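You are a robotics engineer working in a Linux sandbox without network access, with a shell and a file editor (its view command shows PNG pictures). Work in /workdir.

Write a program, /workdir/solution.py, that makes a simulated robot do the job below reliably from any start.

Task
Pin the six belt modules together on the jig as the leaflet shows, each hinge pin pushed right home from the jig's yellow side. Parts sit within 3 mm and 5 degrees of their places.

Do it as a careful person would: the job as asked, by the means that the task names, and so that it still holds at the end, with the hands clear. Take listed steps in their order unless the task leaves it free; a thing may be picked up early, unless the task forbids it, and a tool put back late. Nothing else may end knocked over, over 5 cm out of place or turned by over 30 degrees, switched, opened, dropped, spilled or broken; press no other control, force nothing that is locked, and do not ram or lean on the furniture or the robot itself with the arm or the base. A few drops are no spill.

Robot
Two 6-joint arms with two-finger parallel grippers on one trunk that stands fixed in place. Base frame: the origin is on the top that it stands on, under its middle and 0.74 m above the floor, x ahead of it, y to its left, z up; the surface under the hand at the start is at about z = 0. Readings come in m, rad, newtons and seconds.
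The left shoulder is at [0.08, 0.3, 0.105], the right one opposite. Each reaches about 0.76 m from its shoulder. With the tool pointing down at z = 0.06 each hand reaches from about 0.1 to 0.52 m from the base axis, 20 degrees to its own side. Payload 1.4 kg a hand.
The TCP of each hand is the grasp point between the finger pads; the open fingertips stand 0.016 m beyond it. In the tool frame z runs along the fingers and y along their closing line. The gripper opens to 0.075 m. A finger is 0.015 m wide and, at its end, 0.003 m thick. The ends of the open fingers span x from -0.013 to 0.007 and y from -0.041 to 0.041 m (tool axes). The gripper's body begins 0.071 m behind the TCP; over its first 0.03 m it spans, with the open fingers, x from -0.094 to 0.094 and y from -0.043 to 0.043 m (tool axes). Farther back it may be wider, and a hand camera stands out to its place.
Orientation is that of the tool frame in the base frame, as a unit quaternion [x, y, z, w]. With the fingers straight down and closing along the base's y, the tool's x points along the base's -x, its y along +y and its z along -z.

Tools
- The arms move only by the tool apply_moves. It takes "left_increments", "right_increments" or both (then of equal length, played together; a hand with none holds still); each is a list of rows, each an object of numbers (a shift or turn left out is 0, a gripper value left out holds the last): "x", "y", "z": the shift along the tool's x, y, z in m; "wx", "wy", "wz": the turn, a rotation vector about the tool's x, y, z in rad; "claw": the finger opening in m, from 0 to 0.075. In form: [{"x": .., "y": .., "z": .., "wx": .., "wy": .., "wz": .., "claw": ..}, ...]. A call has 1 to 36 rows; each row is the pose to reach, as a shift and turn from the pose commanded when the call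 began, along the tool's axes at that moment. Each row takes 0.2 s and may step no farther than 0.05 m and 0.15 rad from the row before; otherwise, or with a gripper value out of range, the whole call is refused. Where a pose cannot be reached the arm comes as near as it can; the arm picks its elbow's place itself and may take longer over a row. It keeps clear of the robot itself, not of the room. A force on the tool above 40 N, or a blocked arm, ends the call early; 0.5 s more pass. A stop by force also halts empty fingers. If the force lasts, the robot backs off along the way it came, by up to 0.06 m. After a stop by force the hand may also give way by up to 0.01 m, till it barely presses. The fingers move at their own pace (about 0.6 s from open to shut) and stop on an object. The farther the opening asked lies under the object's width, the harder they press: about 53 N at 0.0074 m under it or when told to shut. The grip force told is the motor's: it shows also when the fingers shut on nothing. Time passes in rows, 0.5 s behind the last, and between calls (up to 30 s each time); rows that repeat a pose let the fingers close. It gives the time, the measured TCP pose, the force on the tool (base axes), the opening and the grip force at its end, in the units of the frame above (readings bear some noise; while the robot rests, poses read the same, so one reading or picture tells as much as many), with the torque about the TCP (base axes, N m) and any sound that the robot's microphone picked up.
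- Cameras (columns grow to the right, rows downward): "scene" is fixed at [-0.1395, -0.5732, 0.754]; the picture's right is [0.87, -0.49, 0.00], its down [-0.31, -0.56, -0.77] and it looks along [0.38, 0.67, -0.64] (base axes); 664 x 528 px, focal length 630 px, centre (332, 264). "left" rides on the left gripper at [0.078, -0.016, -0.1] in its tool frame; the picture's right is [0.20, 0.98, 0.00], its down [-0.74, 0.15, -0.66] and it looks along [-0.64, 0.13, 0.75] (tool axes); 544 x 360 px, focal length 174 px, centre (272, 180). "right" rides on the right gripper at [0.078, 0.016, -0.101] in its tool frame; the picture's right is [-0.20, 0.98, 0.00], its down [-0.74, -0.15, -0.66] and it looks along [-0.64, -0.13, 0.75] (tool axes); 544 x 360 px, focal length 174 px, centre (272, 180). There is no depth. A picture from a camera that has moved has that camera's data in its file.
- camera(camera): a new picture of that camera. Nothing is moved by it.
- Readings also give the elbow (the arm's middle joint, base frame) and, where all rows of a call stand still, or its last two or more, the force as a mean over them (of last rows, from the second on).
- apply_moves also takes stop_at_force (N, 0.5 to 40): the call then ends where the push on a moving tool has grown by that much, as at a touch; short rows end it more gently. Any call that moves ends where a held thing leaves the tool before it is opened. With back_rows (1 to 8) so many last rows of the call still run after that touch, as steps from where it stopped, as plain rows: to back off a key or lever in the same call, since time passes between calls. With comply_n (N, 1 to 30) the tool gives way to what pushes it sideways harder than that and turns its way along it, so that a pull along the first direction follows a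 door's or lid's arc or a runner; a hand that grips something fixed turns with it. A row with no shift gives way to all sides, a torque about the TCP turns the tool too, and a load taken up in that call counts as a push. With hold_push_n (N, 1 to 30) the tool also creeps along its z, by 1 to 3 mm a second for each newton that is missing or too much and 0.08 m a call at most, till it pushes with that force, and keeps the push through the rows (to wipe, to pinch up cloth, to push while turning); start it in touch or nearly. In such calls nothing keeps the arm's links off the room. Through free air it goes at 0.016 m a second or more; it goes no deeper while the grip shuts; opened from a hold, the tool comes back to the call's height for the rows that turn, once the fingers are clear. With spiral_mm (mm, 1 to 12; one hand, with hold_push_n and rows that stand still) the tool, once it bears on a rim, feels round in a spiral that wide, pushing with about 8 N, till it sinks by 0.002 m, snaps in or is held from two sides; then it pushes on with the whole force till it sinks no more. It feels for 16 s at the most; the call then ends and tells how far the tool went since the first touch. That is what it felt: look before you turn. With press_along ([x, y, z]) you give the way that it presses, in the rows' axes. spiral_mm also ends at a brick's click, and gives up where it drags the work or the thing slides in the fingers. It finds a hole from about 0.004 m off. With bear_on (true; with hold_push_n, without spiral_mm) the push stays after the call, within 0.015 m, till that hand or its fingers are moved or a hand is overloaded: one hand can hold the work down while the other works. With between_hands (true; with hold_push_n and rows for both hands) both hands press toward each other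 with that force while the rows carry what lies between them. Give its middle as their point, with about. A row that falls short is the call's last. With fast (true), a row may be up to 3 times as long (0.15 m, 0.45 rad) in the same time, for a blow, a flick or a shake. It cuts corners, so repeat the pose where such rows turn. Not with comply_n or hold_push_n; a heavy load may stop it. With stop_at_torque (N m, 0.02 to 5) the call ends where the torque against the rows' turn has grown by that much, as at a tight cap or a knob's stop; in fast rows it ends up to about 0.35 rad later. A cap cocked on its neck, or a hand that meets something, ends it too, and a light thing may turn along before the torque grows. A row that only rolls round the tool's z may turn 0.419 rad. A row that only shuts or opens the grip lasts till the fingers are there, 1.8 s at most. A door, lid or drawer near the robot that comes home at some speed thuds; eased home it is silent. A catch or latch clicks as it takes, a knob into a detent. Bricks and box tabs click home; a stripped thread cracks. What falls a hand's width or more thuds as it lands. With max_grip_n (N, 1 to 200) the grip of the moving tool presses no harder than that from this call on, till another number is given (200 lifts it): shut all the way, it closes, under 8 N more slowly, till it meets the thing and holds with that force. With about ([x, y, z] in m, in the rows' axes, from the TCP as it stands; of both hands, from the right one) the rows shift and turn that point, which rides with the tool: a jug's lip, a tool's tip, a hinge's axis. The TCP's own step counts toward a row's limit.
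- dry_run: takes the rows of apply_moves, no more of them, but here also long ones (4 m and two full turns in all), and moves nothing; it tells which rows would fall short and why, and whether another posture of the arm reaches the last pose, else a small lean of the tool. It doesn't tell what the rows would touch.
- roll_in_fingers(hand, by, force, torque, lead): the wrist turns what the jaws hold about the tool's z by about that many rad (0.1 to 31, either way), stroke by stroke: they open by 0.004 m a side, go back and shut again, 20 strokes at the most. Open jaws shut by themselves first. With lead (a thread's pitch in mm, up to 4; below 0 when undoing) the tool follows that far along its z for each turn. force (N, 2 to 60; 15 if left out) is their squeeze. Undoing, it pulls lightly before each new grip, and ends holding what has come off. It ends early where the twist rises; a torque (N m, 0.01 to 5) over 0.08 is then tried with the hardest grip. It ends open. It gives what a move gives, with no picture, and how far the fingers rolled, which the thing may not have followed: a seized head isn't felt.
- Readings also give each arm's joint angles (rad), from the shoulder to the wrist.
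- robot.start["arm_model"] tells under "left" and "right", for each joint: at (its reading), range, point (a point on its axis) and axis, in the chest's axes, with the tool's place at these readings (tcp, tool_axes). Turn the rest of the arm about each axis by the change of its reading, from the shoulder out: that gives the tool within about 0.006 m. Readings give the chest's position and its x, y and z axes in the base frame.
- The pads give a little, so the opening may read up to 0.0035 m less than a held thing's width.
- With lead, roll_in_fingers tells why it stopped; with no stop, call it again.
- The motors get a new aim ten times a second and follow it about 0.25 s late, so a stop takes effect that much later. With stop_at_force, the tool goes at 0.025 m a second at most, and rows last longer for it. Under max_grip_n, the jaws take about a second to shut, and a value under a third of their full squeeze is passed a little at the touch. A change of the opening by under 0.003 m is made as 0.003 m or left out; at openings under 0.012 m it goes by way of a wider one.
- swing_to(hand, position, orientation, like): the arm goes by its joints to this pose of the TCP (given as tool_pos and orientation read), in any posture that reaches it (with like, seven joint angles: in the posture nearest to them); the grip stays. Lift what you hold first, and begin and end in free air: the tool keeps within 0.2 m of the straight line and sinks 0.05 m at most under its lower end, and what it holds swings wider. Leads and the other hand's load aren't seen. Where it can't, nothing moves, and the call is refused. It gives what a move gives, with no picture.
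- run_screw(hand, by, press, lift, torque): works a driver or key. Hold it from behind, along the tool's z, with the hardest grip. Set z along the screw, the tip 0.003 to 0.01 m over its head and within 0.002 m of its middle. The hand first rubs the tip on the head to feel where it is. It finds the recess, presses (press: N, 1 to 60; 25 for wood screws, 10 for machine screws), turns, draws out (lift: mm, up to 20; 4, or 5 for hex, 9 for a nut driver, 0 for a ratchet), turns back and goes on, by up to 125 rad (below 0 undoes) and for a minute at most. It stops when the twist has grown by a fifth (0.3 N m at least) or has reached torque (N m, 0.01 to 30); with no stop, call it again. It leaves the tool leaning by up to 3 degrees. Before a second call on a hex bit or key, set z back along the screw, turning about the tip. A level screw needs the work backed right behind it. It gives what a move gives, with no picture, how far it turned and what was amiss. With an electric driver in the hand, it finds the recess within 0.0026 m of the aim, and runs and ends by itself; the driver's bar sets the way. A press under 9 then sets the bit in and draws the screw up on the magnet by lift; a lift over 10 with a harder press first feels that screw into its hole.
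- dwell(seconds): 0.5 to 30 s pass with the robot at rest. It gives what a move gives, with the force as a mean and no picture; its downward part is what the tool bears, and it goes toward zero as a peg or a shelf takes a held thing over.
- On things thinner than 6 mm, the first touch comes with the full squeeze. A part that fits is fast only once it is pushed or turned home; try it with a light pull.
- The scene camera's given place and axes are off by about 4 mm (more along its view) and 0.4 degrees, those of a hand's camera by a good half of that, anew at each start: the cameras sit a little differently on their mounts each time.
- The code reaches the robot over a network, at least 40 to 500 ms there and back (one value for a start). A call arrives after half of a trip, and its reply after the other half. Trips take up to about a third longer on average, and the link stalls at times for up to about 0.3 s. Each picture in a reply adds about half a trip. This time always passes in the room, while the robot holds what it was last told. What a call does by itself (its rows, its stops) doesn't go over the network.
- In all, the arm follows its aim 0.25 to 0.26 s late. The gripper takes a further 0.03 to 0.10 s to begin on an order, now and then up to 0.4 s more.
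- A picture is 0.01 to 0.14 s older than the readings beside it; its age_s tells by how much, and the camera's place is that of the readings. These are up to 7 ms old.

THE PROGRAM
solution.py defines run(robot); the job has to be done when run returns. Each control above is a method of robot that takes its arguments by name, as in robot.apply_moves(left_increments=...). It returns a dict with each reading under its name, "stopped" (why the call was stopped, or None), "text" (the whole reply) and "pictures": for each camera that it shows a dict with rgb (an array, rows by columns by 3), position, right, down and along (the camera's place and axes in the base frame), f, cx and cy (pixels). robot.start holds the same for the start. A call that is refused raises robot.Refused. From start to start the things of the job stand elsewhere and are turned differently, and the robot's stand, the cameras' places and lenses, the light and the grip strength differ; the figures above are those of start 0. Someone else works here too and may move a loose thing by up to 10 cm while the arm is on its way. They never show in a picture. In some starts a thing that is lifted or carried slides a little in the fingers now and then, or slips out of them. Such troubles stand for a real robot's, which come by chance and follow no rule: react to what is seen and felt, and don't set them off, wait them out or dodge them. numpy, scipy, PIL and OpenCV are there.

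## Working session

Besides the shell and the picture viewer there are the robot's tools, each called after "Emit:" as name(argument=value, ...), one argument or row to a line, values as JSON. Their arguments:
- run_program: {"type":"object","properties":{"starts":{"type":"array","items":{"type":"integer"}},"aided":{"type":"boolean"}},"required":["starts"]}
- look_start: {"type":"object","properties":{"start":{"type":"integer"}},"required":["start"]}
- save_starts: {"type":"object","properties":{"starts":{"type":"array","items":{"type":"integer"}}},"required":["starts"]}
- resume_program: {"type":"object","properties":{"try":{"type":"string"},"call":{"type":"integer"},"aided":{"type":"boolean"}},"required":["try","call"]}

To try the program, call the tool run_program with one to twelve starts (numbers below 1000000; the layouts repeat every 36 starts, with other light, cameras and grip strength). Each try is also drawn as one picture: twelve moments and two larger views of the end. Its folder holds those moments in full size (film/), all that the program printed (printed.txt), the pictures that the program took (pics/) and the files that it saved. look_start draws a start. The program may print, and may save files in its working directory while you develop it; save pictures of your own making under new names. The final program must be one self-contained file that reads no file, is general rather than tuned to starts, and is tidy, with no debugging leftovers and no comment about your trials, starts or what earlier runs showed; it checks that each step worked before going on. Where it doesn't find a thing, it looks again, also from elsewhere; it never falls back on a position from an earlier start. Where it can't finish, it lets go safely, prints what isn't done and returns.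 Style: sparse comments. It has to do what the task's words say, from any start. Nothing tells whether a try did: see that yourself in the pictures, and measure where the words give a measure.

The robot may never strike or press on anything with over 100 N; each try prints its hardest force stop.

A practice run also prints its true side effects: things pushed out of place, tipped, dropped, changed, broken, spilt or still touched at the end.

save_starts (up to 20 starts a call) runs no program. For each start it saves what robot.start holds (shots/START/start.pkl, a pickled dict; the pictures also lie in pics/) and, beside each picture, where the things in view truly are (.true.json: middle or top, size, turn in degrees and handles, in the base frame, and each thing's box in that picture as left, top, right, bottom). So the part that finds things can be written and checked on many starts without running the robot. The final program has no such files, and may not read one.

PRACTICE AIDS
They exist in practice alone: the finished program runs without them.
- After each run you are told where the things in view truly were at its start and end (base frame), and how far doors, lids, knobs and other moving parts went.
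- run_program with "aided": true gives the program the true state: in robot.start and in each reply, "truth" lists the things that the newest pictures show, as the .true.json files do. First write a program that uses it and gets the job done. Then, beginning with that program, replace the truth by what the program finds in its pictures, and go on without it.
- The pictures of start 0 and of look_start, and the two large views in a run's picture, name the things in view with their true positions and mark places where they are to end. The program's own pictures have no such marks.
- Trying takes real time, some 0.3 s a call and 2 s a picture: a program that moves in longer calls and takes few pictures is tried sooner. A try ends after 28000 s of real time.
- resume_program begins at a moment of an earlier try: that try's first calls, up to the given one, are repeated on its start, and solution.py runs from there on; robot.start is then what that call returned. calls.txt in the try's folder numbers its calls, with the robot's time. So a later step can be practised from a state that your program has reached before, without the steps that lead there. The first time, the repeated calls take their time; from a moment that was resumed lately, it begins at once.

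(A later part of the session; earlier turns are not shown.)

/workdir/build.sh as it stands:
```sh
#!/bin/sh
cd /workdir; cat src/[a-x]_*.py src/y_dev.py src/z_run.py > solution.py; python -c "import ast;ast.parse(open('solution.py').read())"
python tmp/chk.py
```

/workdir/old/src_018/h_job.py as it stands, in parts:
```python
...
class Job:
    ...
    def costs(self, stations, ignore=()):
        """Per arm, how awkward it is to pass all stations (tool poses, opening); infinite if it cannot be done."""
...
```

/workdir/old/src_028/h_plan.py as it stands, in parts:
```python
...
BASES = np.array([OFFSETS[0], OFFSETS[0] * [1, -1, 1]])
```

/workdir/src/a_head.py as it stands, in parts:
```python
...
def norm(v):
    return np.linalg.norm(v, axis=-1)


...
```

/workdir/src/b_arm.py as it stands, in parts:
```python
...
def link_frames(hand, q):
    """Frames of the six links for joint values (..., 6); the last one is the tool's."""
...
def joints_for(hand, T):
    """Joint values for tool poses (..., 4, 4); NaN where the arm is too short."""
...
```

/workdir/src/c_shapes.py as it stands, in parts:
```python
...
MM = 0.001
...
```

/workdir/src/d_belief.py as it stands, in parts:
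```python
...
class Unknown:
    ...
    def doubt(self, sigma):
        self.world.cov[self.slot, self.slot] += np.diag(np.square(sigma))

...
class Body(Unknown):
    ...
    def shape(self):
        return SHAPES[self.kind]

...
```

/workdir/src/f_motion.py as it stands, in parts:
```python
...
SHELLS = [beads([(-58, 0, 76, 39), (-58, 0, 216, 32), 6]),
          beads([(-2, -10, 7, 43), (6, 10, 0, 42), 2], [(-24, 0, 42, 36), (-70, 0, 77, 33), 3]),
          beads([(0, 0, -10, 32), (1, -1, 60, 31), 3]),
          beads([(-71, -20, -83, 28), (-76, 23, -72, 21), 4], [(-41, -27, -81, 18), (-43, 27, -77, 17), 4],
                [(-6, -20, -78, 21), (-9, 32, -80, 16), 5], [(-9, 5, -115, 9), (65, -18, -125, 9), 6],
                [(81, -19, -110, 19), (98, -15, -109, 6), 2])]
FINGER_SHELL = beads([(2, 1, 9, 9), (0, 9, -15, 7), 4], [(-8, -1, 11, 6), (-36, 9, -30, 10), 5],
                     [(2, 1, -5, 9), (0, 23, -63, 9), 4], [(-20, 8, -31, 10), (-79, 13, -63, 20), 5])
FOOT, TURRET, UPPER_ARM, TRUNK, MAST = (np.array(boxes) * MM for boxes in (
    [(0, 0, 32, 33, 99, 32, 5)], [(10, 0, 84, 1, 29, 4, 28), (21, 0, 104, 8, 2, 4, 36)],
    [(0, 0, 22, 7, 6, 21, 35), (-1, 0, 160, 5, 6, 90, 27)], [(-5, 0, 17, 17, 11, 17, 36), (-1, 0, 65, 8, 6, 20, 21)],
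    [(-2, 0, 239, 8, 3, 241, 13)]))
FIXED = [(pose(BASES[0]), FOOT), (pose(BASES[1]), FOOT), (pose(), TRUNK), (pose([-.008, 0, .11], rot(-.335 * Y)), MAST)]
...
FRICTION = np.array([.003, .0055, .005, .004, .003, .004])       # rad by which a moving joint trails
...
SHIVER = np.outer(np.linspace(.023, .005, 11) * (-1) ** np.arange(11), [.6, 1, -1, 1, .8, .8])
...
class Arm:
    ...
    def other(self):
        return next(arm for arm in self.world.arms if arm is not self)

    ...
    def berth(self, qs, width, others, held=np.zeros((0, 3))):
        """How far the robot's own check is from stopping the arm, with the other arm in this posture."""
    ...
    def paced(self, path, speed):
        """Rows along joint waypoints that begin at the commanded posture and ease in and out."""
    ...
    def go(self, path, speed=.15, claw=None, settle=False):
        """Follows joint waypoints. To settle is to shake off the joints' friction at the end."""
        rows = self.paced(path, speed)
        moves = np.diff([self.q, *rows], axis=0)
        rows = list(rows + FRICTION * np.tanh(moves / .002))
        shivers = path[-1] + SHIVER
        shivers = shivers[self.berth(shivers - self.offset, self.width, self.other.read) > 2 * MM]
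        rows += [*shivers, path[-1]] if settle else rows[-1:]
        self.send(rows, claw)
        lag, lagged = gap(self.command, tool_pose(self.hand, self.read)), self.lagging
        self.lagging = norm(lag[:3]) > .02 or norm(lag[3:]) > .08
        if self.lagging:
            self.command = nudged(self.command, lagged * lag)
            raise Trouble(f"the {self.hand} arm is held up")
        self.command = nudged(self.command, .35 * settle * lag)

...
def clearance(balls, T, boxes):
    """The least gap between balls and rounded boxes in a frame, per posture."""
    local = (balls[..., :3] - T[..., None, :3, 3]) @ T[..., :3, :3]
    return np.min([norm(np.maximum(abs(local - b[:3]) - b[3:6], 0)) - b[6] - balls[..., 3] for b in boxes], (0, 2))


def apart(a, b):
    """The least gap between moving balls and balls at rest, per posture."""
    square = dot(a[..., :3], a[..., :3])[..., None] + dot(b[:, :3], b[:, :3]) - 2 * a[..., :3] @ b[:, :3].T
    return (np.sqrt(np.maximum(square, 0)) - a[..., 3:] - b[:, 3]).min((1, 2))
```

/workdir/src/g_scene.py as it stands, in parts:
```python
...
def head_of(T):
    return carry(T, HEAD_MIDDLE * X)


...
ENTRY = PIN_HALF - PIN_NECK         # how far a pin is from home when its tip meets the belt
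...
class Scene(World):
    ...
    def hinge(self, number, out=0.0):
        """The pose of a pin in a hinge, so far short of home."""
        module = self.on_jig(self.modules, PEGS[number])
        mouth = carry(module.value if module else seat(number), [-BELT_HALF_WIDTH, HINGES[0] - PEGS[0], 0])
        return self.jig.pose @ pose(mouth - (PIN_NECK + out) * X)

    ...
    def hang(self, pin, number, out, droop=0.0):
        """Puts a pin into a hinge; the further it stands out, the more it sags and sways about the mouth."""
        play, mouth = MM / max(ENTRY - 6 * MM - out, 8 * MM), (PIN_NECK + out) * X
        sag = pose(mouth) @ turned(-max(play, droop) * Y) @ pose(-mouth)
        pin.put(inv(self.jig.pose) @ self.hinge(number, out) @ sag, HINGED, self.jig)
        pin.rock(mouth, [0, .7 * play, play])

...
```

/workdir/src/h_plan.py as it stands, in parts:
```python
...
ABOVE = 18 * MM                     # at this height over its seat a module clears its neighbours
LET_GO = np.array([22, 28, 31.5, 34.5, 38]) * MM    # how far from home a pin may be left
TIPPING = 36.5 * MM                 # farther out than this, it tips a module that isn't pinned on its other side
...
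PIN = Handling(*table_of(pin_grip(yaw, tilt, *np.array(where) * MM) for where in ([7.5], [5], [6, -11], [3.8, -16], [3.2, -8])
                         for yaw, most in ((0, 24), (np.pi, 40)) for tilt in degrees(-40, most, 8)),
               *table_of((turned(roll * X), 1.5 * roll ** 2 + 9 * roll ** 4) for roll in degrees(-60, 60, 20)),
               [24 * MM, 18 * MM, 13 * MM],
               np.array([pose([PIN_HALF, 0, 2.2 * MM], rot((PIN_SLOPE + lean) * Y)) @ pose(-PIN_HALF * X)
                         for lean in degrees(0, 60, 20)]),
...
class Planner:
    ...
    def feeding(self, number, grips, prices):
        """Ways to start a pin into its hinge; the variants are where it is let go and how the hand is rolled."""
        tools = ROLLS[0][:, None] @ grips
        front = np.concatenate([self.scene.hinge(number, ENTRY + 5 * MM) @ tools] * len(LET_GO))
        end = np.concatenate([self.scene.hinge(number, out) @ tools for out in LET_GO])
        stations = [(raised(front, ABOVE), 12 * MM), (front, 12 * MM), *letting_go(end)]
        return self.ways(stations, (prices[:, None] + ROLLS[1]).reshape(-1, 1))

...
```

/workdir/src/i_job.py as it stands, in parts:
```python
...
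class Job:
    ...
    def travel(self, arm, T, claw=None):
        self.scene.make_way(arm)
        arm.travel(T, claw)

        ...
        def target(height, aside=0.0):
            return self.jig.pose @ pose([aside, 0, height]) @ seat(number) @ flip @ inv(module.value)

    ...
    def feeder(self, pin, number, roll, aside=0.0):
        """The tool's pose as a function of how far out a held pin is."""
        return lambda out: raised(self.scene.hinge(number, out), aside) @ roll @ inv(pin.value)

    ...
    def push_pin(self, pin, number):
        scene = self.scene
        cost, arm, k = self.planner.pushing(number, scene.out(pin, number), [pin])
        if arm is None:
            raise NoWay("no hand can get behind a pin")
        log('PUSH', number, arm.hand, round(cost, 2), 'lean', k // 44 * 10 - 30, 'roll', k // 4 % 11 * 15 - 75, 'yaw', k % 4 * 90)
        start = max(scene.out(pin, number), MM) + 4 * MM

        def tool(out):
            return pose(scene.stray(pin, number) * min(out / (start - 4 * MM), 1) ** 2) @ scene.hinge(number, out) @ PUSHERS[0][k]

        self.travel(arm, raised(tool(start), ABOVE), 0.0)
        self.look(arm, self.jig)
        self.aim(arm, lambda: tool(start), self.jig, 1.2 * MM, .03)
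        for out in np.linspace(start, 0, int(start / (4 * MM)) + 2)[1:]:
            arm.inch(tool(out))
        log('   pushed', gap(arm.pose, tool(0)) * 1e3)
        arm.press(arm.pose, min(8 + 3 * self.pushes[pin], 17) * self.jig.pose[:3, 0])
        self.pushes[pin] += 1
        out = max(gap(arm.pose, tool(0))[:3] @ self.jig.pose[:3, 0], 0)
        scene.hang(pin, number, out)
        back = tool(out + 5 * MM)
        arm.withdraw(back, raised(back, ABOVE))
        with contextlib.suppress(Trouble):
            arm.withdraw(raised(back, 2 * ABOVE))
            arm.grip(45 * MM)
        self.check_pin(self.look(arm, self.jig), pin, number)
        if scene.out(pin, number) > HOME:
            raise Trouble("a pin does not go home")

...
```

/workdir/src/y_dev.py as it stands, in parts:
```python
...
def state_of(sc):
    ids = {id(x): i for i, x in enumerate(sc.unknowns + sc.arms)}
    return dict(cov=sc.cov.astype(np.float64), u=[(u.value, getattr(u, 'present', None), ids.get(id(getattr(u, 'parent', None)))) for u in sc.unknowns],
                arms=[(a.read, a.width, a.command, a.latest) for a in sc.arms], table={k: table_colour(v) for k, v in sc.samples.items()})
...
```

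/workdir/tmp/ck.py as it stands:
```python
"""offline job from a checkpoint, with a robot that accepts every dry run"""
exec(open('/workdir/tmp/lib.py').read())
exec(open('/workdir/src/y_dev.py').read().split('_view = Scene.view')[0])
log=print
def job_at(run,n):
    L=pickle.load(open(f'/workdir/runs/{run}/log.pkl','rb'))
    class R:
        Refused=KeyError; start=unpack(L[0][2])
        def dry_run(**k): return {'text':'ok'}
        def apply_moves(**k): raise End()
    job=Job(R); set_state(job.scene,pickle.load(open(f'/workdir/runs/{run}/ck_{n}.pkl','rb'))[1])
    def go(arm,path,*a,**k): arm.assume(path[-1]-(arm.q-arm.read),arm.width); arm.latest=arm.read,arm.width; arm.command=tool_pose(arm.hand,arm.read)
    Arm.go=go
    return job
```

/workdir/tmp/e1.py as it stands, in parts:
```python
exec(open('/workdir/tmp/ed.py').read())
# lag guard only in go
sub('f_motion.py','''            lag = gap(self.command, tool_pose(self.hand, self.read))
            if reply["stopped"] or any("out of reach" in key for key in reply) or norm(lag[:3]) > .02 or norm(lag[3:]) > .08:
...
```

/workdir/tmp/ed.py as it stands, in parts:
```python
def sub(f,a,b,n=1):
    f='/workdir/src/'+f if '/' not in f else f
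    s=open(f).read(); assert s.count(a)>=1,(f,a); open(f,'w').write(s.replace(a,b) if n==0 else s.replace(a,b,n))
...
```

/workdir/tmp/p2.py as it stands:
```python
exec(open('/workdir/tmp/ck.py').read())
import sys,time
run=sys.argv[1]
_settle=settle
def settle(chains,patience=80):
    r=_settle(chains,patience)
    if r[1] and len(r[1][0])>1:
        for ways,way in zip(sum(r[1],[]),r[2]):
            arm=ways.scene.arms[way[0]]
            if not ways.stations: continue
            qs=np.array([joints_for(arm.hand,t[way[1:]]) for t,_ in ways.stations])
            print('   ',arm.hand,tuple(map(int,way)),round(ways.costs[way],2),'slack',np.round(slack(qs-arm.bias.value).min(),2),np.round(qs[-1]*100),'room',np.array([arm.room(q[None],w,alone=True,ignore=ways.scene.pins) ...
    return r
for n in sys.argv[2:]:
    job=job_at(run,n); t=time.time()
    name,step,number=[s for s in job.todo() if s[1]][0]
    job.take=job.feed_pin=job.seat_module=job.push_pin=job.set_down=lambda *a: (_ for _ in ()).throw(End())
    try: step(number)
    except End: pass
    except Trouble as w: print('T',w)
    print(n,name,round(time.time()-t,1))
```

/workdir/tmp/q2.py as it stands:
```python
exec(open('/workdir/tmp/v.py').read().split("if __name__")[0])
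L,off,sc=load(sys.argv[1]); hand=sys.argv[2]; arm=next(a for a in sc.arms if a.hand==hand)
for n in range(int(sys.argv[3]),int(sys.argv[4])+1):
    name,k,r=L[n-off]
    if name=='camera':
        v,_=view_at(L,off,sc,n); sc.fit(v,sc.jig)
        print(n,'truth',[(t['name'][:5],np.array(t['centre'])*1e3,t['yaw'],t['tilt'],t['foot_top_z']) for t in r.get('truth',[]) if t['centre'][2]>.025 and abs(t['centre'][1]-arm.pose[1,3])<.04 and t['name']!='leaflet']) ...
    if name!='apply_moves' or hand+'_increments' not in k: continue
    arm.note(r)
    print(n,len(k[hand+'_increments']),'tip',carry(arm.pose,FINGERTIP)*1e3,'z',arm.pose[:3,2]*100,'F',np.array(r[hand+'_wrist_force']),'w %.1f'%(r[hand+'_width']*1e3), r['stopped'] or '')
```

```bash
cd /workdir; cat > tmp/s3.py <<'E'
exec(open('/workdir/tmp/ck.py').read())
job=job_at(sys.argv[1],sys.argv[2]); number=int(sys.argv[3]); sc=job.scene; pl=job.planner
prices=np.zeros(5); prices[LET_GO>TIPPING]=np.inf
W=pl.feeding(number,PIN.grips,prices)
def parts(arm,q,width,others):
    fingers = [(FINGER_SHELL + [0, width / 2, 0, 0]) * [1, side, 1, 1] for side in (1, -1)]
    hand_ = np.vstack([SHELLS[3], *fingers])
    balls, own, far = arm.balls(q[None], [*SHELLS[:3], hand_]), link_frames(arm.hand, q[None]), link_frames(arm.other.hand, others)
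    names=['footL','footR','trunk','mast','turret','oturret','oupper']; res=[]
    for nm,(T,boxes) in zip(names,FIXED + [(own[:, 0], TURRET), (far[0], TURRET), (far[1], UPPER_ARM)]):
        g=[clearance(balls[:,i:i+1],T,boxes)[0] for i in range(balls.shape[1])]
        res.append((round(min(g)*1e3,1),nm,int(np.argmin(g))))
    res.append((round(apart(balls,arm.other.balls(others))[0]*1e3-10,1),'apart',0))
    return sorted(res)[:3]
for a,arm in enumerate(sc.arms):
    C=W.costs[a]
    print(arm.hand,'offset',arm.offset*1e3, np.isfinite(C).sum())
    for idx in np.argsort(C,axis=None)[:12]:
        v,k=np.unravel_index(idx,C.shape)
        if not np.isfinite(C[v,k]): break
        q=joints_for(arm.hand,W.stations[1][0][v,k])
        print('  letgo',LET_GO[v//15]*1e3,'roll',v%15*10-70,'grip',k//20,k%20,round(C[v,k],1),round(PIN.prices[k],1),'nom',parts(arm,q-arm.offset,12*MM,arm.other.parked-arm.other.offset),'true',parts(arm,q,12*MM,arm.other.parked))
E
python tmp/s3.py 042_start468 205 0 | sed 's/np.float64//g' | cut -c1-230
```

```text
left offset [ 52.2  -0.6   9.2 -33.4  62.2 -20.4] 0
right offset [-41.2  21.7   2.3  59.2 -10.5 -11.7] 1
  letgo 34.5 roll 40 grip 4 13 9.7 3.7 nom [((3.5), 'footL', 59), ((8.5), 'oupper', 51), ((9.1), 'oturret', 51)] true [((0.2), 'footL', 68), ((18.1), 'oupper', 52), ((18.4), 'oturret', 52)]
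```

```bash
cd /workdir; grep -n "ENTRY + 5\|ENTRY - 5" src/*.py; sed -n 20,135p src/g_scene.py
```

```text
src/h_plan.py:196:        front = np.concatenate([self.scene.hinge(number, ENTRY + 5 * MM) @ tools] * len(LET_GO))
src/i_job.py:269:        self.travel(arm, self.feeder(pin, number, roll, ABOVE)(ENTRY + 5 * MM))
src/i_job.py:274:            self.aim(arm, lambda: target(ENTRY + 5 * MM), self.jig, np.array([1.5, .7, .7]) * MM, .015, tip)
src/i_job.py:312:                arm.slide(pose((scene.out(pin, number) - ENTRY - 5 * MM) * inward) @ arm.pose, speed=.03)

def lying(head, yaw, pitch):
    return pose(head, rot(yaw * Z) @ rot(pitch * Y)) @ pose(-HEAD_MIDDLE * X)


LYING = spread(20 * MM, .1 * MM, .001, .15)
CRADLED = np.array([1.2 * MM, .7 * MM, .3 * MM, 0, .004, .012])
SEATED = np.array([.4 * MM, .4 * MM, .1 * MM, .003, .003, .012])
HINGED = np.array([2 * MM, .5 * MM, .5 * MM, 0, 0, 0])
PIN_SLOPE = .068                    # of a pin that lies on the table
ENTRY = PIN_HALF - PIN_NECK         # how far a pin is from home when its tip meets the belt
PARKINGS = [lookout(heading, .35) for heading in np.linspace(-1.5, 0, 11)]


class Scene(World):
    def __init__(self, robot):
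        super().__init__()
        self.robot, self.samples = robot, {}
        for hand in SIDE:
            Arm(self, robot, hand)
        shot = robot.start["pictures"]["scene"]
        axes = Rotation.from_matrix(np.stack([shot["right"], shot["down"], shot["along"]], 1)).as_matrix()
        self.camera = Body(self, None, pose(shot["position"], axes), spread(4 * MM, 6 * MM, .006, .006))
        self.jig, self.rack, self.leaflet = map(self.missing, ("jig", "rack", "leaflet"))
        self.modules = [self.missing(colour) for colour in BELT]
        self.pins = [self.missing(ORANGE) for _ in HINGES]

    def missing(self, kind):
        body = Body(self, kind, pose(), np.zeros(6))
        body.present = False
        return body

    def view(self, arm=None):
        name = arm.hand if arm else "scene"
        picture = self.robot.camera(camera=name)["pictures"][name]
        samples = self.samples.setdefault(name, [])
        samples += [picture["rgb"]][:len(samples) < 4]
        return View(self, arm.camera if arm else self.camera, picture, table_colour(samples))

    def now(self):
        for arm in self.arms:
            arm.assume(*arm.latest)

    def family(self, body):
        return [body] + [b for b in self.bodies if b.parent is body]

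    def on_jig(self, parts, y):
        return next((p for p in parts if p.present and p.parent is self.jig and abs(p.value[1, 3] - y) < .015), None)

    def hinge(self, number, out=0.0):
        """The pose of a pin in a hinge, so far short of home."""
        module = self.on_jig(self.modules, PEGS[number])
        mouth = carry(module.value if module else seat(number), [-BELT_HALF_WIDTH, HINGES[0] - PEGS[0], 0])
        return self.jig.pose @ pose(mouth - (PIN_NECK + out) * X)

    def out(self, pin, number):
        return -carry(inv(self.hinge(number)), pin.place)[0]

    def stray(self, pin, number):
        """How far a pin's head is off its hinge's axis."""
        return head_of(pin.pose) - head_of(self.hinge(number, self.out(pin, number)))

    def hang(self, pin, number, out, droop=0.0):
        """Puts a pin into a hinge; the further it stands out, the more it sags and sways about the mouth."""
        play, mouth = MM / max(ENTRY - 6 * MM - out, 8 * MM), (PIN_NECK + out) * X
        sag = pose(mouth) @ turned(-max(play, droop) * Y) @ pose(-mouth)
        pin.put(inv(self.jig.pose) @ self.hinge(number, out) @ sag, HINGED, self.jig)
        pin.rock(mouth, [0, .7 * play, play])

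    def make_way(self, arm):
        for other in self.arms:
            if other is not arm:
                other.park()

    def inward(self, points):
        """How far points are inside the free space: the jig is at the bench's middle, a cabinet by its near left corner."""
        (x, y), half = (self.jig.place[:2], .72) if self.jig.present else ((0, 0), 0)
        corner = (x - .19, y + .63) if self.jig.present else (.03, .39)
        return np.min([max(x + .46, .56) - points[..., 0], max(y + half, .47) - points[..., 1],
                       points[..., 1] - min(y - half, -.47), norm(np.maximum((points[..., :2] - corner) * [1, -1], 0))], 0)

    def fit(self, view, body, least=.62, tries=250):
        """Updates the belief from a picture if the body shows in it about where expected; gives the score, else 0."""
        saved, first = self.save(), Fit(view, self.family(body))
        score = first.run(tries)
        if body is self.jig and score < .85 and view.camera.parent:
            score = self.slide_jig(view, saved, first.step, score)
        if score < least:
            self.restore(saved)
        return score * (score >= least)

    def slide_jig(self, view, prior, step, score):
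        """The jig's long edges fit anywhere along it, so a poor fit is tried again from shifted places."""
        winner = self.save()
        for shift in np.array([-9, -4.5, 4.5, 9]) * MM:
            self.restore(prior)
            view.camera.parent.play.doubt(2 * PLAY)
            fit, H = Fit(view, self.family(self.jig)), self.jig.sway() - view.camera.sway()
            fit.move(step + self.cov @ H.T @ np.linalg.solve(H @ self.cov @ H.T, np.r_[shift * self.jig.pose[:3, 1], 0, 0, 0]))
            if (other := fit.run(0) - .03) > score:
                score, winner = other, self.save()
        self.restore(winner)
        return score

    def best(self, body, guesses, sigma, least=.5, tries=250):
        """Fits the body from several guesses (view, pose) and keeps the best outcome."""
        saved, winner = self.save(), None
        for view, T in guesses:
            view.recall()
            body.put(T, sigma, body.parent if body.present else None)
            score = Fit(view, self.family(body)).run(tries) * (.85 + .15 * ramp(self.shown(view, body), .1, .7))
            if score > least:
                least, winner = score, (view, self.save())
            self.restore(saved)
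        if winner:
            winner[0].recall()
```

```bash
cd /workdir; sed -n '/CHECKPOINT pin 5/,$p' runs/042_start435/log.txt | cut -c1-170 | head -90; cat runs/039_start1011/printed.txt; grep -n "TROUBLE" runs/040_start1011/log.txt
```

```text
CHECKPOINT pin 5 is not home 150
PLAN 4 [ 227.4 -573.    20.6] right 16.12 turn 3 grip 14 open 0.024 variant 0 rest [300.  -17.1   0. ] [(0, 0, 71), (0, 49, 71)]
      [154] jig ok s0.84 [-1.9  0.1 -1.4 -2.1 -2.3  1.9]
      [154] rack ok s0.82 [-2.7  0.   0.8 -0.1 -2.4  1.1]
      [156] rack ok s0.84 [ 1.3  0.6  1.4 -1.8 -7.  -2.1]
   miss [-0.9 -1.4  0.2 -0.8  6.9 -5.8]
      [161] rack ok s0.85 [-1.2  0.5  0.9 -0.7 -2.5  0.6]
   at part [-0.3 -1.4  0.1 -2.9  5.5 -2.3]
   width 0.0105
      [164] jig ok s0.83 [-1.2  1.3 -2.9 -3.5  4.1 -1.5]
      [164] rack ok s0.88 [ 0.1  0.7  0.9 -1.  -1.4 -1. ]
      [164] 4 ok s0.66 
      [164] 4 ok s0.83 
   load 0.66 0.83 0.79
      [166] jig ok s0.86 [-1.  -2.3 -0.5  0.7 10.8  2.2]
      [166] rack ok s0.83 [-0.3 -0.4  0.3 -0.3 -0.6 -0.3]
      [166] 4 ok s0.73 
      [166] 4 ok s0.71 
   load 0.73 0.71 0.39
CHECKPOINT pin 5 is not home 169
PLAN 4 [299.9 -17.1   4.5] left 14.93 turn 3 grip 71 open 0.024 variant 49 rest None []
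      [174] jig ok s0.77 [ 7.8  1.8 -2.9 -7.9 12.3  0.2]
      [174] rack FAIL s0.00 [0. 0. 0. 0. 0. 0.]
      [174] 4 ok s0.72 [ 0.  -0.  -0.   0.1  0.1  0. ]
      [176] jig ok s0.79 [ 0.4 -1.5  2.1 -2.2  2.2 -1.2]
      [176] rack FAIL s0.00 [0. 0. 0. 0. 0. 0.]
      [176] 4 ok s0.58 [-0.  -0.1 -0.   0.2  0.2 -0.1]
      [176] 4 FAIL s0.00 [ 0.  -0.   0.   0.   0.1 -0. ]
   miss [ 0.8 -0.7  0.6 -0.4 -0.3  1.2]
      [179] jig ok s0.80 [ 1.3  3.2 -4.3  2.8 -1.5  0.7]
      [179] rack FAIL s0.00 [0. 0. 0. 0. 0. 0.]
      [179] 4 FAIL s0.00 [ 0.  -0.  -0.   0.1  0.1 -0.1]
   at part [ 0.4  1.3 -0.2  8.2  3.9 -0.6]
   width 0.0047
      [182] jig ok s0.79 [ 9.9  4.5 -4.2 -5.9 12.1  6.5]
      [182] rack FAIL s0.00 [0. 0. 0. 0. 0. 0.]
      [182] 4 ok s0.59 
      [182] 4 ok s0.69 
   load 0.59 0.69 0.62
      [184] jig ok s0.76 [ -1.   15.3  -7.8 -23.6   4.7  15.7]
      [184] rack ok s0.79 [-0.2 -0.1 -0.1  0.4 -1.1 -0.8]
      [186] jig ok s0.64 [  3.5  12.4 -10.1 -26.9 -11.8   4.5]
      [186] rack ok s0.77 [-0.1 -0.1 -0.   0.8 -0.8 -1.6]
   miss [ 1.7  0.7  0.8 -2.   0.8  2.7]
      [188] jig ok s0.70 [  0.8  11.3 -12.8 -30.4  -7.4  13.8]
      [188] rack ok s0.78 [ 0.  -0.2  0.6 -1.   0.9  0.7]
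   miss [-1.1 -0.9  2.  -7.3  1.9 -4.3]
      [190] jig ok s0.72 [  0.9   9.6 -12.6 -26.7 -10.8  10.2]
      [190] rack ok s0.76 [ 0.   0.  -0.1  0.3 -0.2 -0.5]
   miss [ 1.2 -1.1 -0.3 -0.5 -1.4  2. ]
      [192] jig ok s0.73 [  1.2  13.4 -13.3 -30.1  -5.8  15.5]
      [192] rack ok s0.77 [ 0.   0.  -0.  -0.1  0.1  0.2]
   miss [-0.4 -0.3  0.5 -3.7  3.5  0.6]
   fed 57 [ 1.   0.8 -2.4]
   fed 53 [-0.5  0.1 -2. ]
   fed 49 [-1.   0.1  0.6]
   fed 46 [1.5 0.5 0.6]
   fed 42 [-1.1 -0.4  0.6]
   fed 38 [-0.8 -0.2 -0.1]
   fed 34 [-0.1  0.  -0.5]
      [200] jig ok s0.66 [  2.7  10.7 -13.7 -30.   -9.8  21.3]
      [200] rack ok s0.81 [ 0.4  0.1 -0.1 -0.3  1.6  0.5]
   fed to 35.958832982042
   fed 34 [ 0.6  0.2 -0.4]
      [202] jig ok s0.67 [  1.4  11.3 -12.  -31.8  -7.8  20.3]
      [202] rack ok s0.82 [ 0.1 -0.   0.  -0.1  0.6 -0. ]
   fed to 35.59034240844869
   fed 34 [ 0.5  0.3 -0.2]
      [204] jig ok s0.68 [  0.7  11.5 -12.9 -31.3  -6.7  19.9]
      [204] rack ok s0.83 [-0.  -0.2  0.3 -0.3  0.1 -0.1]
   fed to 34.94750213681086
      [207] jig ok s0.70 [  2.1   9.8 -11.6 -29.8   0.3  22.3]
      [207] rack ok s0.78 [-0.3 -0.3  0.4  0.  -1.1 -0.6]
      [207] 4 FAIL s0.00 
   pin out 34.931319553714175 None [ 0.1  0.  -2.7]
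PUSH 4 left 9.17 lean 0 roll -30 yaw 270
      [210] jig ok s0.85 [-1.9  5.2  2.1 -0.5  3.4 -8.1]
      [210] rack ok s0.78 [ 0.3  0.7 -0.6  0.8  1.   0.3]
      [212] jig ok s0.79 [  2.3   9.2  -5.6 -18.3   5.  -11.6]
      [212] rack ok s0.73 [ 0.1  0.2 -0.3  0.4  0.3  0.1]
   miss [-0.7  0.4  0.8  6.3 -3.4  4.5]
   pushed [ 17.5   1.7  -2.    4.7 -40.1  40.1]
      [227] jig ok s0.73 [  0.8   5.2  -2.2 -20.8  -8.   -7. ]
      [227] rack ok s0.78 [ 0.1  0.   0.  -0.1  0.4  0.5]
      [227] 4 FAIL s0.00 
   pin out 16.095656485868666 0.0 [ 0.  -0.  -0.7]
TROUBLE pin 5 is not home a pin is not in its hinge
      [232] jig ok s0.85 [-1.6 -1.7 -2.1 -1.5 -3.   1.3]
      [232] rack ok s0.87 [ 0.3 -0.1 -0.1 -0.1  0.2 -0.2]
      [236] jig ok s0.80 [ -1.6   7.3  -4.  -16.5  -6.    4.5]
Setback while pin 5 is not home: a pin is not in its hinge.
The belt is pinned.
106:TROUBLE module 4 is not on the jig something is not where it was
```

```bash
cd /workdir; sed -n '/TROUBLE pin 5/,/CHECKPOINT pin 4/p' runs/042_start435/log.txt | cut -c1-170 | head -60; python tmp/q2.py 042_start435 left 207 227 | cut -c1-260; python tmp/v.py 042_start435 184 192 207 210 212 227
```

```text
TROUBLE pin 5 is not home a pin is not in its hinge
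      [232] jig ok s0.85 [-1.6 -1.7 -2.1 -1.5 -3.   1.3]
      [232] rack ok s0.87 [ 0.3 -0.1 -0.1 -0.1  0.2 -0.2]
      [236] jig ok s0.80 [ -1.6   7.3  -4.  -16.5  -6.    4.5]
      [236] rack ok s0.73 [ 0.1  0.2 -0.3  0.4  0.  -0.4]
   pin? [ 179.4 -274.8   46.8] 0.96
   found pin [ 207.9 -273.5   43.5] [100.    1.3   2. ] jig
   FOUND 4 [ 207.9 -273.5   43.5] yaw -89 pitch 1 truth hinge pin [ 200. -276.   44.] 92.0 [0.035, 0.052]
CHECKPOINT pin 4 is not home 237
207 truth [('belt ', array([ 205., -295.,   45.]), 90.0, 2, [0.036, 0.053]), ('fligh', array([ 205., -257.,   58.]), -88.0, 0, [0.036, 0.08]), ('hinge', array([ 163., -277.,   41.]), 110.0, 112, [0.029, 0.054])]
208 4 tip [ 167.4 -268.8   72.9] z [-40.4 -47.  -78.5] F [ 0.1 -0.4 -0.1] w 0.0 
209 25 tip [ 130.  -278.6   59.4] z [  0.1 -51.4 -85.8] F [ 0.1  3.  -0.9] w 0.0 
210 truth [('belt ', array([ 205., -295.,   45.]), 90.0, 2, [0.036, 0.053]), ('fligh', array([ 205., -257.,   58.]), -88.0, 0, [0.036, 0.08]), ('hinge', array([ 163., -277.,   41.]), 110.0, 112, [0.029, 0.054])]
211 8 tip [ 130.3 -278.    33.6] z [ -0.1 -50.9 -86.1] F [ 0.5 -0.9 -0.6] w 0.0 
212 truth [('belt ', array([ 205., -295.,   45.]), 90.0, 2, [0.036, 0.053]), ('fligh', array([ 205., -257.,   58.]), -88.0, 0, [0.036, 0.08]), ('hinge', array([ 163., -277.,   41.]), 110.0, 112, [0.029, 0.054])]
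213 2 tip [ 135.3 -277.3   39.4] z [  0.8 -50.8 -86.1] F [ 0.  -1.1  0.7] w 0.0 
214 2 tip [ 136.8 -276.8   32.9] z [ -0.  -49.7 -86.8] F [-0.2 -2.2  0.8] w 0.0 
215 2 tip [ 138.9 -276.3   37.9] z [ -0.  -50.  -86.6] F [-1.   1.1 -0.5] w 0.0 
216 2 tip [ 140.3 -277.9   38.9] z [ -0.8 -50.8 -86.1] F [-1.3  3.8 -1.3] w 0.0 
217 2 tip [ 141.8 -277.8   39. ] z [ -1.8 -50.3 -86.4] F [-3.1  3.8 -0.5] w 0.0 
218 2 tip [ 142.6 -279.5   40. ] z [ -3.  -50.5 -86.3] F [-3.4 11.1 -3.1] w 0.0 
219 2 tip [ 143.2 -279.1   40.6] z [ -3.8 -50.6 -86.2] F [-3.2 -1.7  0.9] w 0.0 
220 2 tip [ 143.  -277.9   35.2] z [ -4.8 -50.1 -86.4] F [-3.5  0.2  1. ] w 0.0 
221 2 tip [ 148.1 -276.8   37.5] z [ -4.7 -49.6 -86.7] F [ -0.4 -11.7   2.6] w 0.0 
222 2 tip [ 151.  -278.    40.7] z [ -4.9 -50.3 -86.3] F [-5.3  2.8  0.3] w 0.0 
223 16 tip [ 153.  -277.9   43.7] z [ -4.3 -50.9 -86. ] F [-0.2  3.8 -1. ] w 0.0 
224 4 tip [ 148.7 -277.    63. ] z [  0.4 -51.2 -85.9] F [-0.7  2.6 -0.9] w 0.0 
225 3 tip [ 149.1 -276.4   76.3] z [  0.8 -51.6 -85.6] F [ 0.8 -2.1 -0.7] w 0.0 
226 4 tip [ 149.1 -275.8   78.2] z [  0.8 -51.6 -85.6] F [ 0.6 -0.6 -0.1] w 44.6 
227 truth [('belt ', array([ 205., -295.,   44.]), 91.0, 0, [0.036, 0.052]), ('fligh', array([ 205., -257.,   58.]), -88.0, 0, [0.036, 0.08]), ('hinge', array([ 200., -276.,   44.]), 92.0, 120, [0.035, 0.052])]
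```

View /workdir/tmp/a.png

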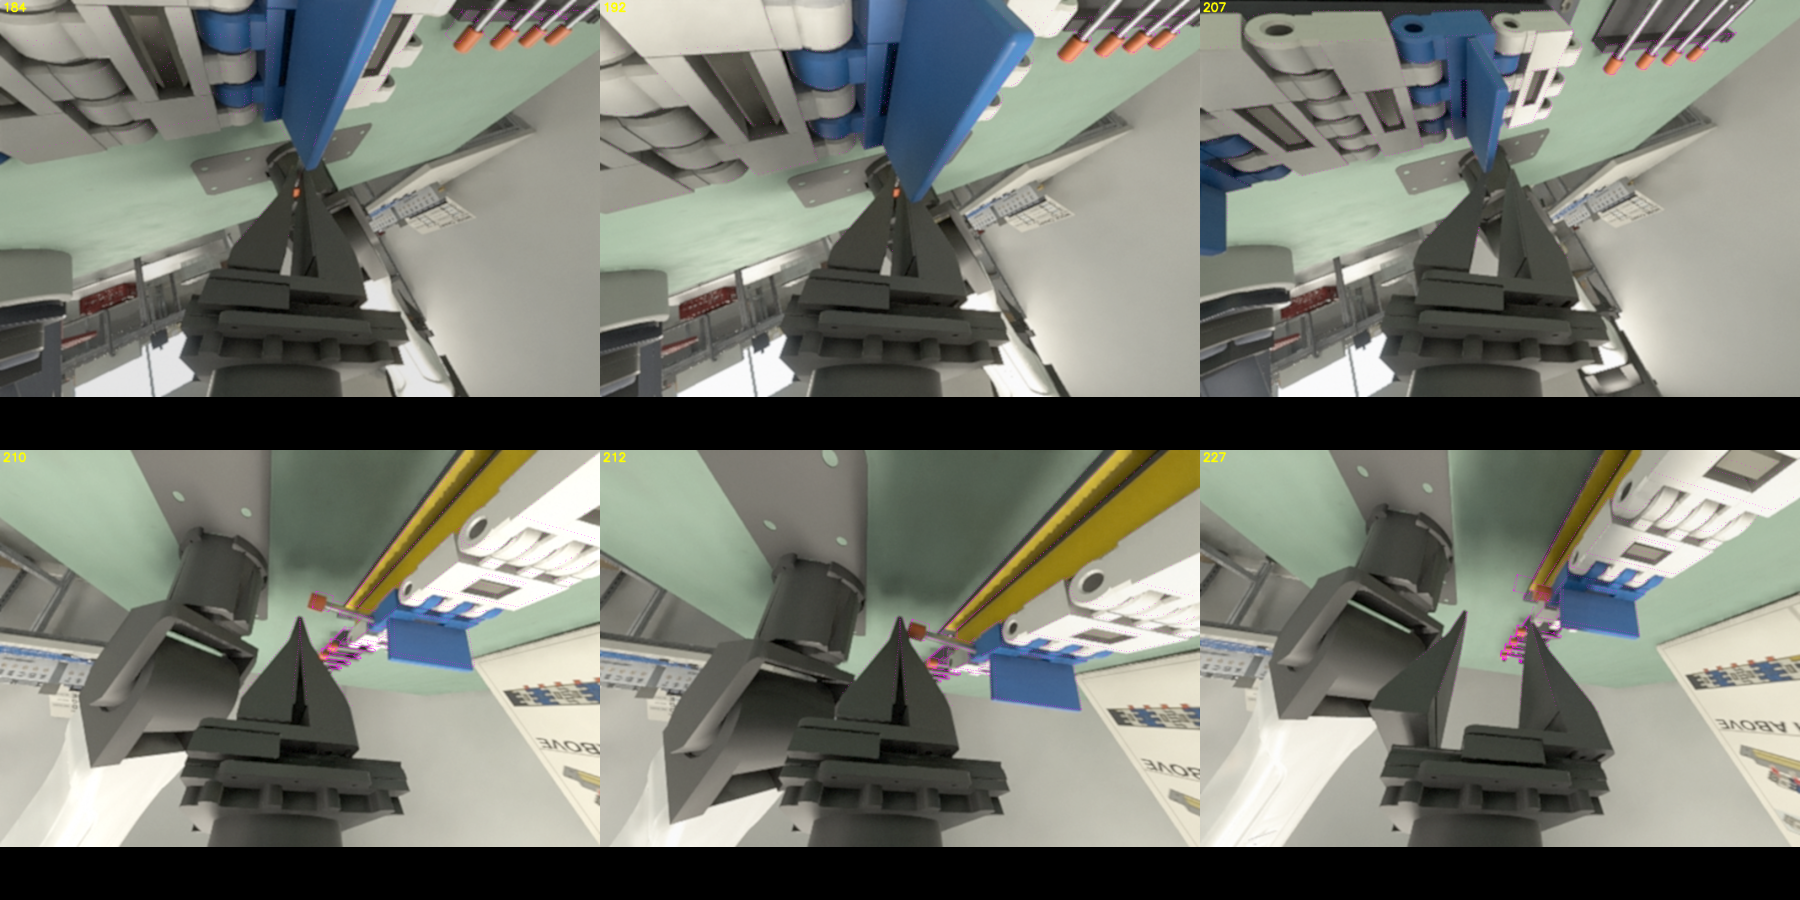

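```bash
cd /workdir; python - <<'E'
exec(open('tmp/ed.py').read())
sub('g_scene.py','''    def out(self, pin, number):
''','''    def run_up(self, number):
        """How far out a pin is held while it is aimed: less where an arm's foot stands right behind it."""
        cramped = norm(head_of(self.hinge(number, ENTRY))[:2] - BASES[:, :2]).min() < .125
        return ENTRY + (3 if cramped else 5) * MM

    def out(self, pin, number):
''')
sub('h_plan.py','self.scene.hinge(number, ENTRY + 5 * MM)','self.scene.hinge(number, self.scene.run_up(number))')
sub('i_job.py','''        self.travel(arm, self.feeder(pin, number, roll, ABOVE)(ENTRY + 5 * MM))
''','''        start = self.scene.run_up(number)
        self.travel(arm, self.feeder(pin, number, roll, ABOVE)(start))
''')
sub('i_job.py','target(ENTRY + 5 * MM), self.jig','target(start), self.jig')
sub('i_job.py','(scene.out(pin, number) - ENTRY - 5 * MM) * inward','(scene.out(pin, number) - scene.run_up(number)) * inward')
sub('i_job.py','''        scene.hang(pin, number, out)
        back =''','''        scene.hang(pin, number, out)
        pin.doubt([out / 2, 0, 0, 0, 0, 0])
        back =''')
sub('f_motion.py','''        rows = self.paced(path, speed)
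        moves = np.diff([self.q, *rows], axis=0)
        rows = list(rows + FRICTION * np.tanh(moves / .002))
        shivers = path[-1] + SHIVER
        shivers = shivers[self.berth(shivers - self.offset, self.width, self.other.read) > 2 * MM]
        rows += [*shivers, path[-1]] if settle else rows[-1:]
''','''        def allowed(qs):
            return self.berth(qs - self.offset, self.width, self.other.read) > 2 * MM

        rows, shivers = self.paced(path, speed), path[-1] + SHIVER
        ahead = rows + FRICTION * np.tanh(np.diff([self.q, *rows], axis=0) / .002)
        rows = list(np.where(allowed(ahead)[:, None], ahead, rows))
        rows += [*shivers[allowed(shivers)], path[-1]] if settle else rows[-1:]
''')
E
./build.sh; python tmp/p2.py 042_start468 136 155 205 2>&1 | cut -c1-220; python tmp/p2.py 042_start435 150 169; python tmp/p2.py 042_start451 $(grep "CHECKPOINT pin" runs/042_start451/log.txt | awk '{print $NF}' | head -6)
```

```text
    right (1, 3, 93) 4.39 slack 0.06 [ 114.   28.  186.  106.  144. -199.] room [56.2  6.  96.4]
    right (1, 56, 93) 13.76 slack 0.36 [ 138.   65.  145.   36.  132. -170.] room [16.7  1.5  5.3]
    right (1, 3, 13) 0.02 slack 0.15 [ 123.   24.  193.  102.  144. -190.] room [53.2  3.9 65.7]
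    right (1, 0, 13) 0.34 slack 0.3 [105.  84. 104. 108. 147. -51.] room [ 17.9   3.  153.9]
    right (1, 0, 72) 3.45 slack 0.61 [ 99.  62. 143.  79. 138. -55.] room [ 26.4   1.  163.1]
    right (1, 40, 72) 9.56 slack 0.3 [ 135.   81.  107.   80.  120. -176.] room [25.9  1.7  6.6]
PLAN 4 [216.1  -3.7  20.8] right 14.38 turn 3 grip 13 open 0.024 variant 0 rest [300.   79.8   0. ] [(1, 0, 72), (1, 40, 72)]
136 pin 1 is not home 14.0
    right (1, 3, 71) 3.88 slack 0.83 [ 96.  52. 162.  59. 130. -55.] room [ 35.2   1.1 166.9]
    right (1, 55, 71) 13.04 slack 0.25 [ 131.   86.  100.   87.  105. -181.] room [23.3  1.4  5.7]
    right (1, 3, 71) 3.88 slack 0.83 [ 96.  52. 162.  59. 130. -55.] room [ 35.2   1.1 166.9]
    right (1, 55, 71) 13.04 slack 0.25 [ 131.   86.  100.   87.  105. -181.] room [23.3  1.4  5.7]
PLAN 4 [300.   79.7   4.5] right 16.92 turn 3 grip 71 open 0.024 variant 55 rest None []
155 pin 1 is not home 11.2
    right (1, 3, 71) 3.89 slack 0.93 [102.  49. 168.  50. 168.  21.] room [ 23.6   1.1 134.9]
    right (1, 55, 71) 14.52 slack 0.25 [ 131.   85.  100.   87.  105. -180.] room [23.4  1.4  4.5]
    right (1, 3, 71) 3.89 slack 0.93 [102.  49. 168.  50. 168.  21.] room [ 23.6   1.1 134.9]
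    right (1, 55, 71) 14.52 slack 0.25 [ 131.   85.  100.   87.  105. -180.] room [23.4  1.4  4.5]
PLAN 4 [299.9  78.2   4.5] right 18.41 turn 3 grip 71 open 0.024 variant 55 rest None []
205 pin 1 is not home 10.5
    right (1, 3, 14) 0.0 slack 0.18 [-124.   14.  207.   93.  157.  189.] room [ 84.3   3.9 125. ]
    right (1, 0, 14) 0.0 slack 0.35 [ 56.  31. 189.  93. 164. 135.] room [ 26.1   3.  198.3]
    left (0, 0, 72) 3.45 slack 0.66 [101.  60. 147.  73. 165.  21.] room [ 27.    1.  142.9]
    left (0, 34, 72) 9.76 slack 0.33 [ 134.   81.  108.   80.  119. -177.] room [25.8  1.6  6.4]
PLAN 4 [ 227.4 -573.    20.6] right 14.21 turn 3 grip 14 open 0.024 variant 0 rest [300.  -77.1   0. ] [(0, 0, 72), (0, 34, 72)]
150 pin 5 is not home 11.3
    left (0, 3, 72) 3.45 slack 0.75 [ 93.  42. 176.  63. 162.  13.] room [ 43.7   1.  144.5]
    left (0, 34, 72) 9.63 slack 0.33 [ 134.   81.  108.   80.  119. -178.] room [25.8  1.6  6.5]
    left (0, 3, 72) 3.45 slack 0.75 [ 93.  42. 176.  63. 162.  13.] room [ 43.7   1.  144.5]
    left (0, 34, 72) 9.63 slack 0.33 [ 134.   81.  108.   80.  119. -178.] room [25.8  1.6  6.5]
PLAN 4 [299.9 -17.1   4.5] left 13.08 turn 3 grip 72 open 0.024 variant 34 rest None []
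169 pin 5 is not home 10.9
    right (1, 3, 2) 0.23 slack 0.46 [-126.   14.  206.   80.  117. -122.] room [ 71.6   5.5 139.8]
    right (1, 0, 2) 0.13 slack 0.43 [  22.   -3.  228.   82.  123. -133.] room [ 19.8   3.  131.7]
    left (0, 0, 71) 4.81 slack 0.51 [109.  94.  90.  86. 135. -43.] room [ 12.2   1.1 165.4]
    left (0, 19, 71) 3.92 slack 0.19 [ 130.   98.   76.  101.  103. -186.] room [ 6.5  1.8 20. ]
PLAN 4 [ 218.4 -586.7   20.7] right 10.1 turn 3 grip 2 open 0.024 variant 0 rest [ 300. -193.    0.] [(0, 0, 71), (0, 19, 71)]
143 pin 4 is not home 10.1
    left (0, 3, 71) 4.81 slack 0.51 [109.  94.  90.  86. 135. -43.] room [ 12.2   1.1 165.4]
    left (0, 19, 71) 3.92 slack 0.19 [ 130.   98.   76.  101.  103. -186.] room [ 6.5  1.8 20. ]
    left (0, 3, 71) 4.81 slack 0.51 [109.  94.  90.  86. 135. -43.] room [ 12.2   1.1 165.4]
    left (0, 19, 71) 3.92 slack 0.19 [ 130.   98.   76.  101.  103. -186.] room [ 6.5  1.8 20. ]
PLAN 4 [ 300.  -193.     4.5] left 8.73 turn 3 grip 71 open 0.024 variant 19 rest None []
161 pin 4 is not home 11.2
    right (1, 3, 2) 0.23 slack 0.43 [-129.   28.  188.   85.  117. -126.] room [ 71.8   5.4 179.9]
    right (1, 0, 2) 0.13 slack 0.43 [  22.   -3.  228.   82.  123. -133.] room [ 19.8   3.  131.8]
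    left (0, 0, 71) 4.8 slack 0.51 [109.  94.  91.  86. 135. -43.] room [ 12.3   1.1 165.2]
    left (0, 63, 71) 14.99 slack 0.25 [ 132.   96.   91.   69.  100. -181.] room [12.8  2.3  7. ]
PLAN 4 [ 218.3 -627.8   20.7] right 21.15 turn 3 grip 2 open 0.024 variant 0 rest [ 300.  -192.5    0. ] [(0, 0, 71), (0, 63, 71)]
218 pin 5 is not home 9.9
    left (0, 3, 71) 4.8 slack 0.51 [109.  94.  91.  86. 135. -43.] room [ 12.3   1.1 165.2]
    left (0, 63, 71) 15.08 slack 0.25 [ 132.   96.   91.   69.  100. -181.] room [12.8  2.4  7. ]
    left (0, 3, 71) 4.8 slack 0.51 [109.  94.  91.  86. 135. -43.] room [ 12.3   1.1 165.2]
    left (0, 63, 71) 15.08 slack 0.25 [ 132.   96.   91.   69.  100. -181.] room [12.8  2.4  7. ]
PLAN 4 [ 300.  -192.5    4.5] left 19.88 turn 3 grip 71 open 0.024 variant 63 rest None []
234 pin 5 is not home 14.2
    right (1, 3, 43) 2.08 slack 0.48 [-80. -21. 238.  77. 137. -78.] room [52.8  3.5 37.8]
    right (1, 49, 43) 6.07 slack 0.11 [ 95. -25. 242. 124. 210.  96.] room [13.8  1.4 11.6]
    right (1, 3, 15) 0.02 slack 0.19 [-132.   -1.  227.   85.  144.  182.] room [72.4  3.7 89.4]
    right (1, 0, 15) 0.0 slack 0.35 [ 68.  25. 201.  93. 163. -89.] room [ 27.6   3.  134.4]
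    left (0, 0, 62) 4.89 slack 0.19 [109. 104.  69. 110. 141. -45.] room [ 14.6   1.6 146.2]
    left (0, 19, 62) 1.92 slack 0.58 [141.  65. 137.  54. 190. 141.] room [21.9  3.8 14.3]
PLAN 4 [ 219.5 -541.3   20.6] right 7.84 turn 3 grip 15 open 0.024 variant 0 rest [ 300.  -192.3    0. ] [(0, 0, 62), (0, 19, 62)]
333 pin 3 is not home 12.9
    right (1, 0, 0) 0.0 slack 0.21 [ 77.  40. 187. 108. 178. -78.] room [ 25.4   3.  124.9]
    left (0, 0, 62) 4.92 slack 0.19 [109. 104.  68. 110. 141. -45.] room [ 14.5   1.6 146. ]
    left (0, 19, 62) 1.91 slack 0.58 [141.  65. 137.  54. 190. 141.] room [21.9  3.8 14.4]
PLAN 4 [-278.9 -553.5  270.8] right 7.84 turn 0 grip 0 open [] variant 0 rest [ 300.  -192.4    0. ] [(0, 0, 62), (0, 19, 62)]
345 pin 3 is not home 9.2
```

```bash
cd /workdir; sed -i 's/BASES\[:, :2\]).min() < .125/BASES[:, :2]).min() < .1/' src/g_scene.py; ./build.sh
```

```text
(no output)
```

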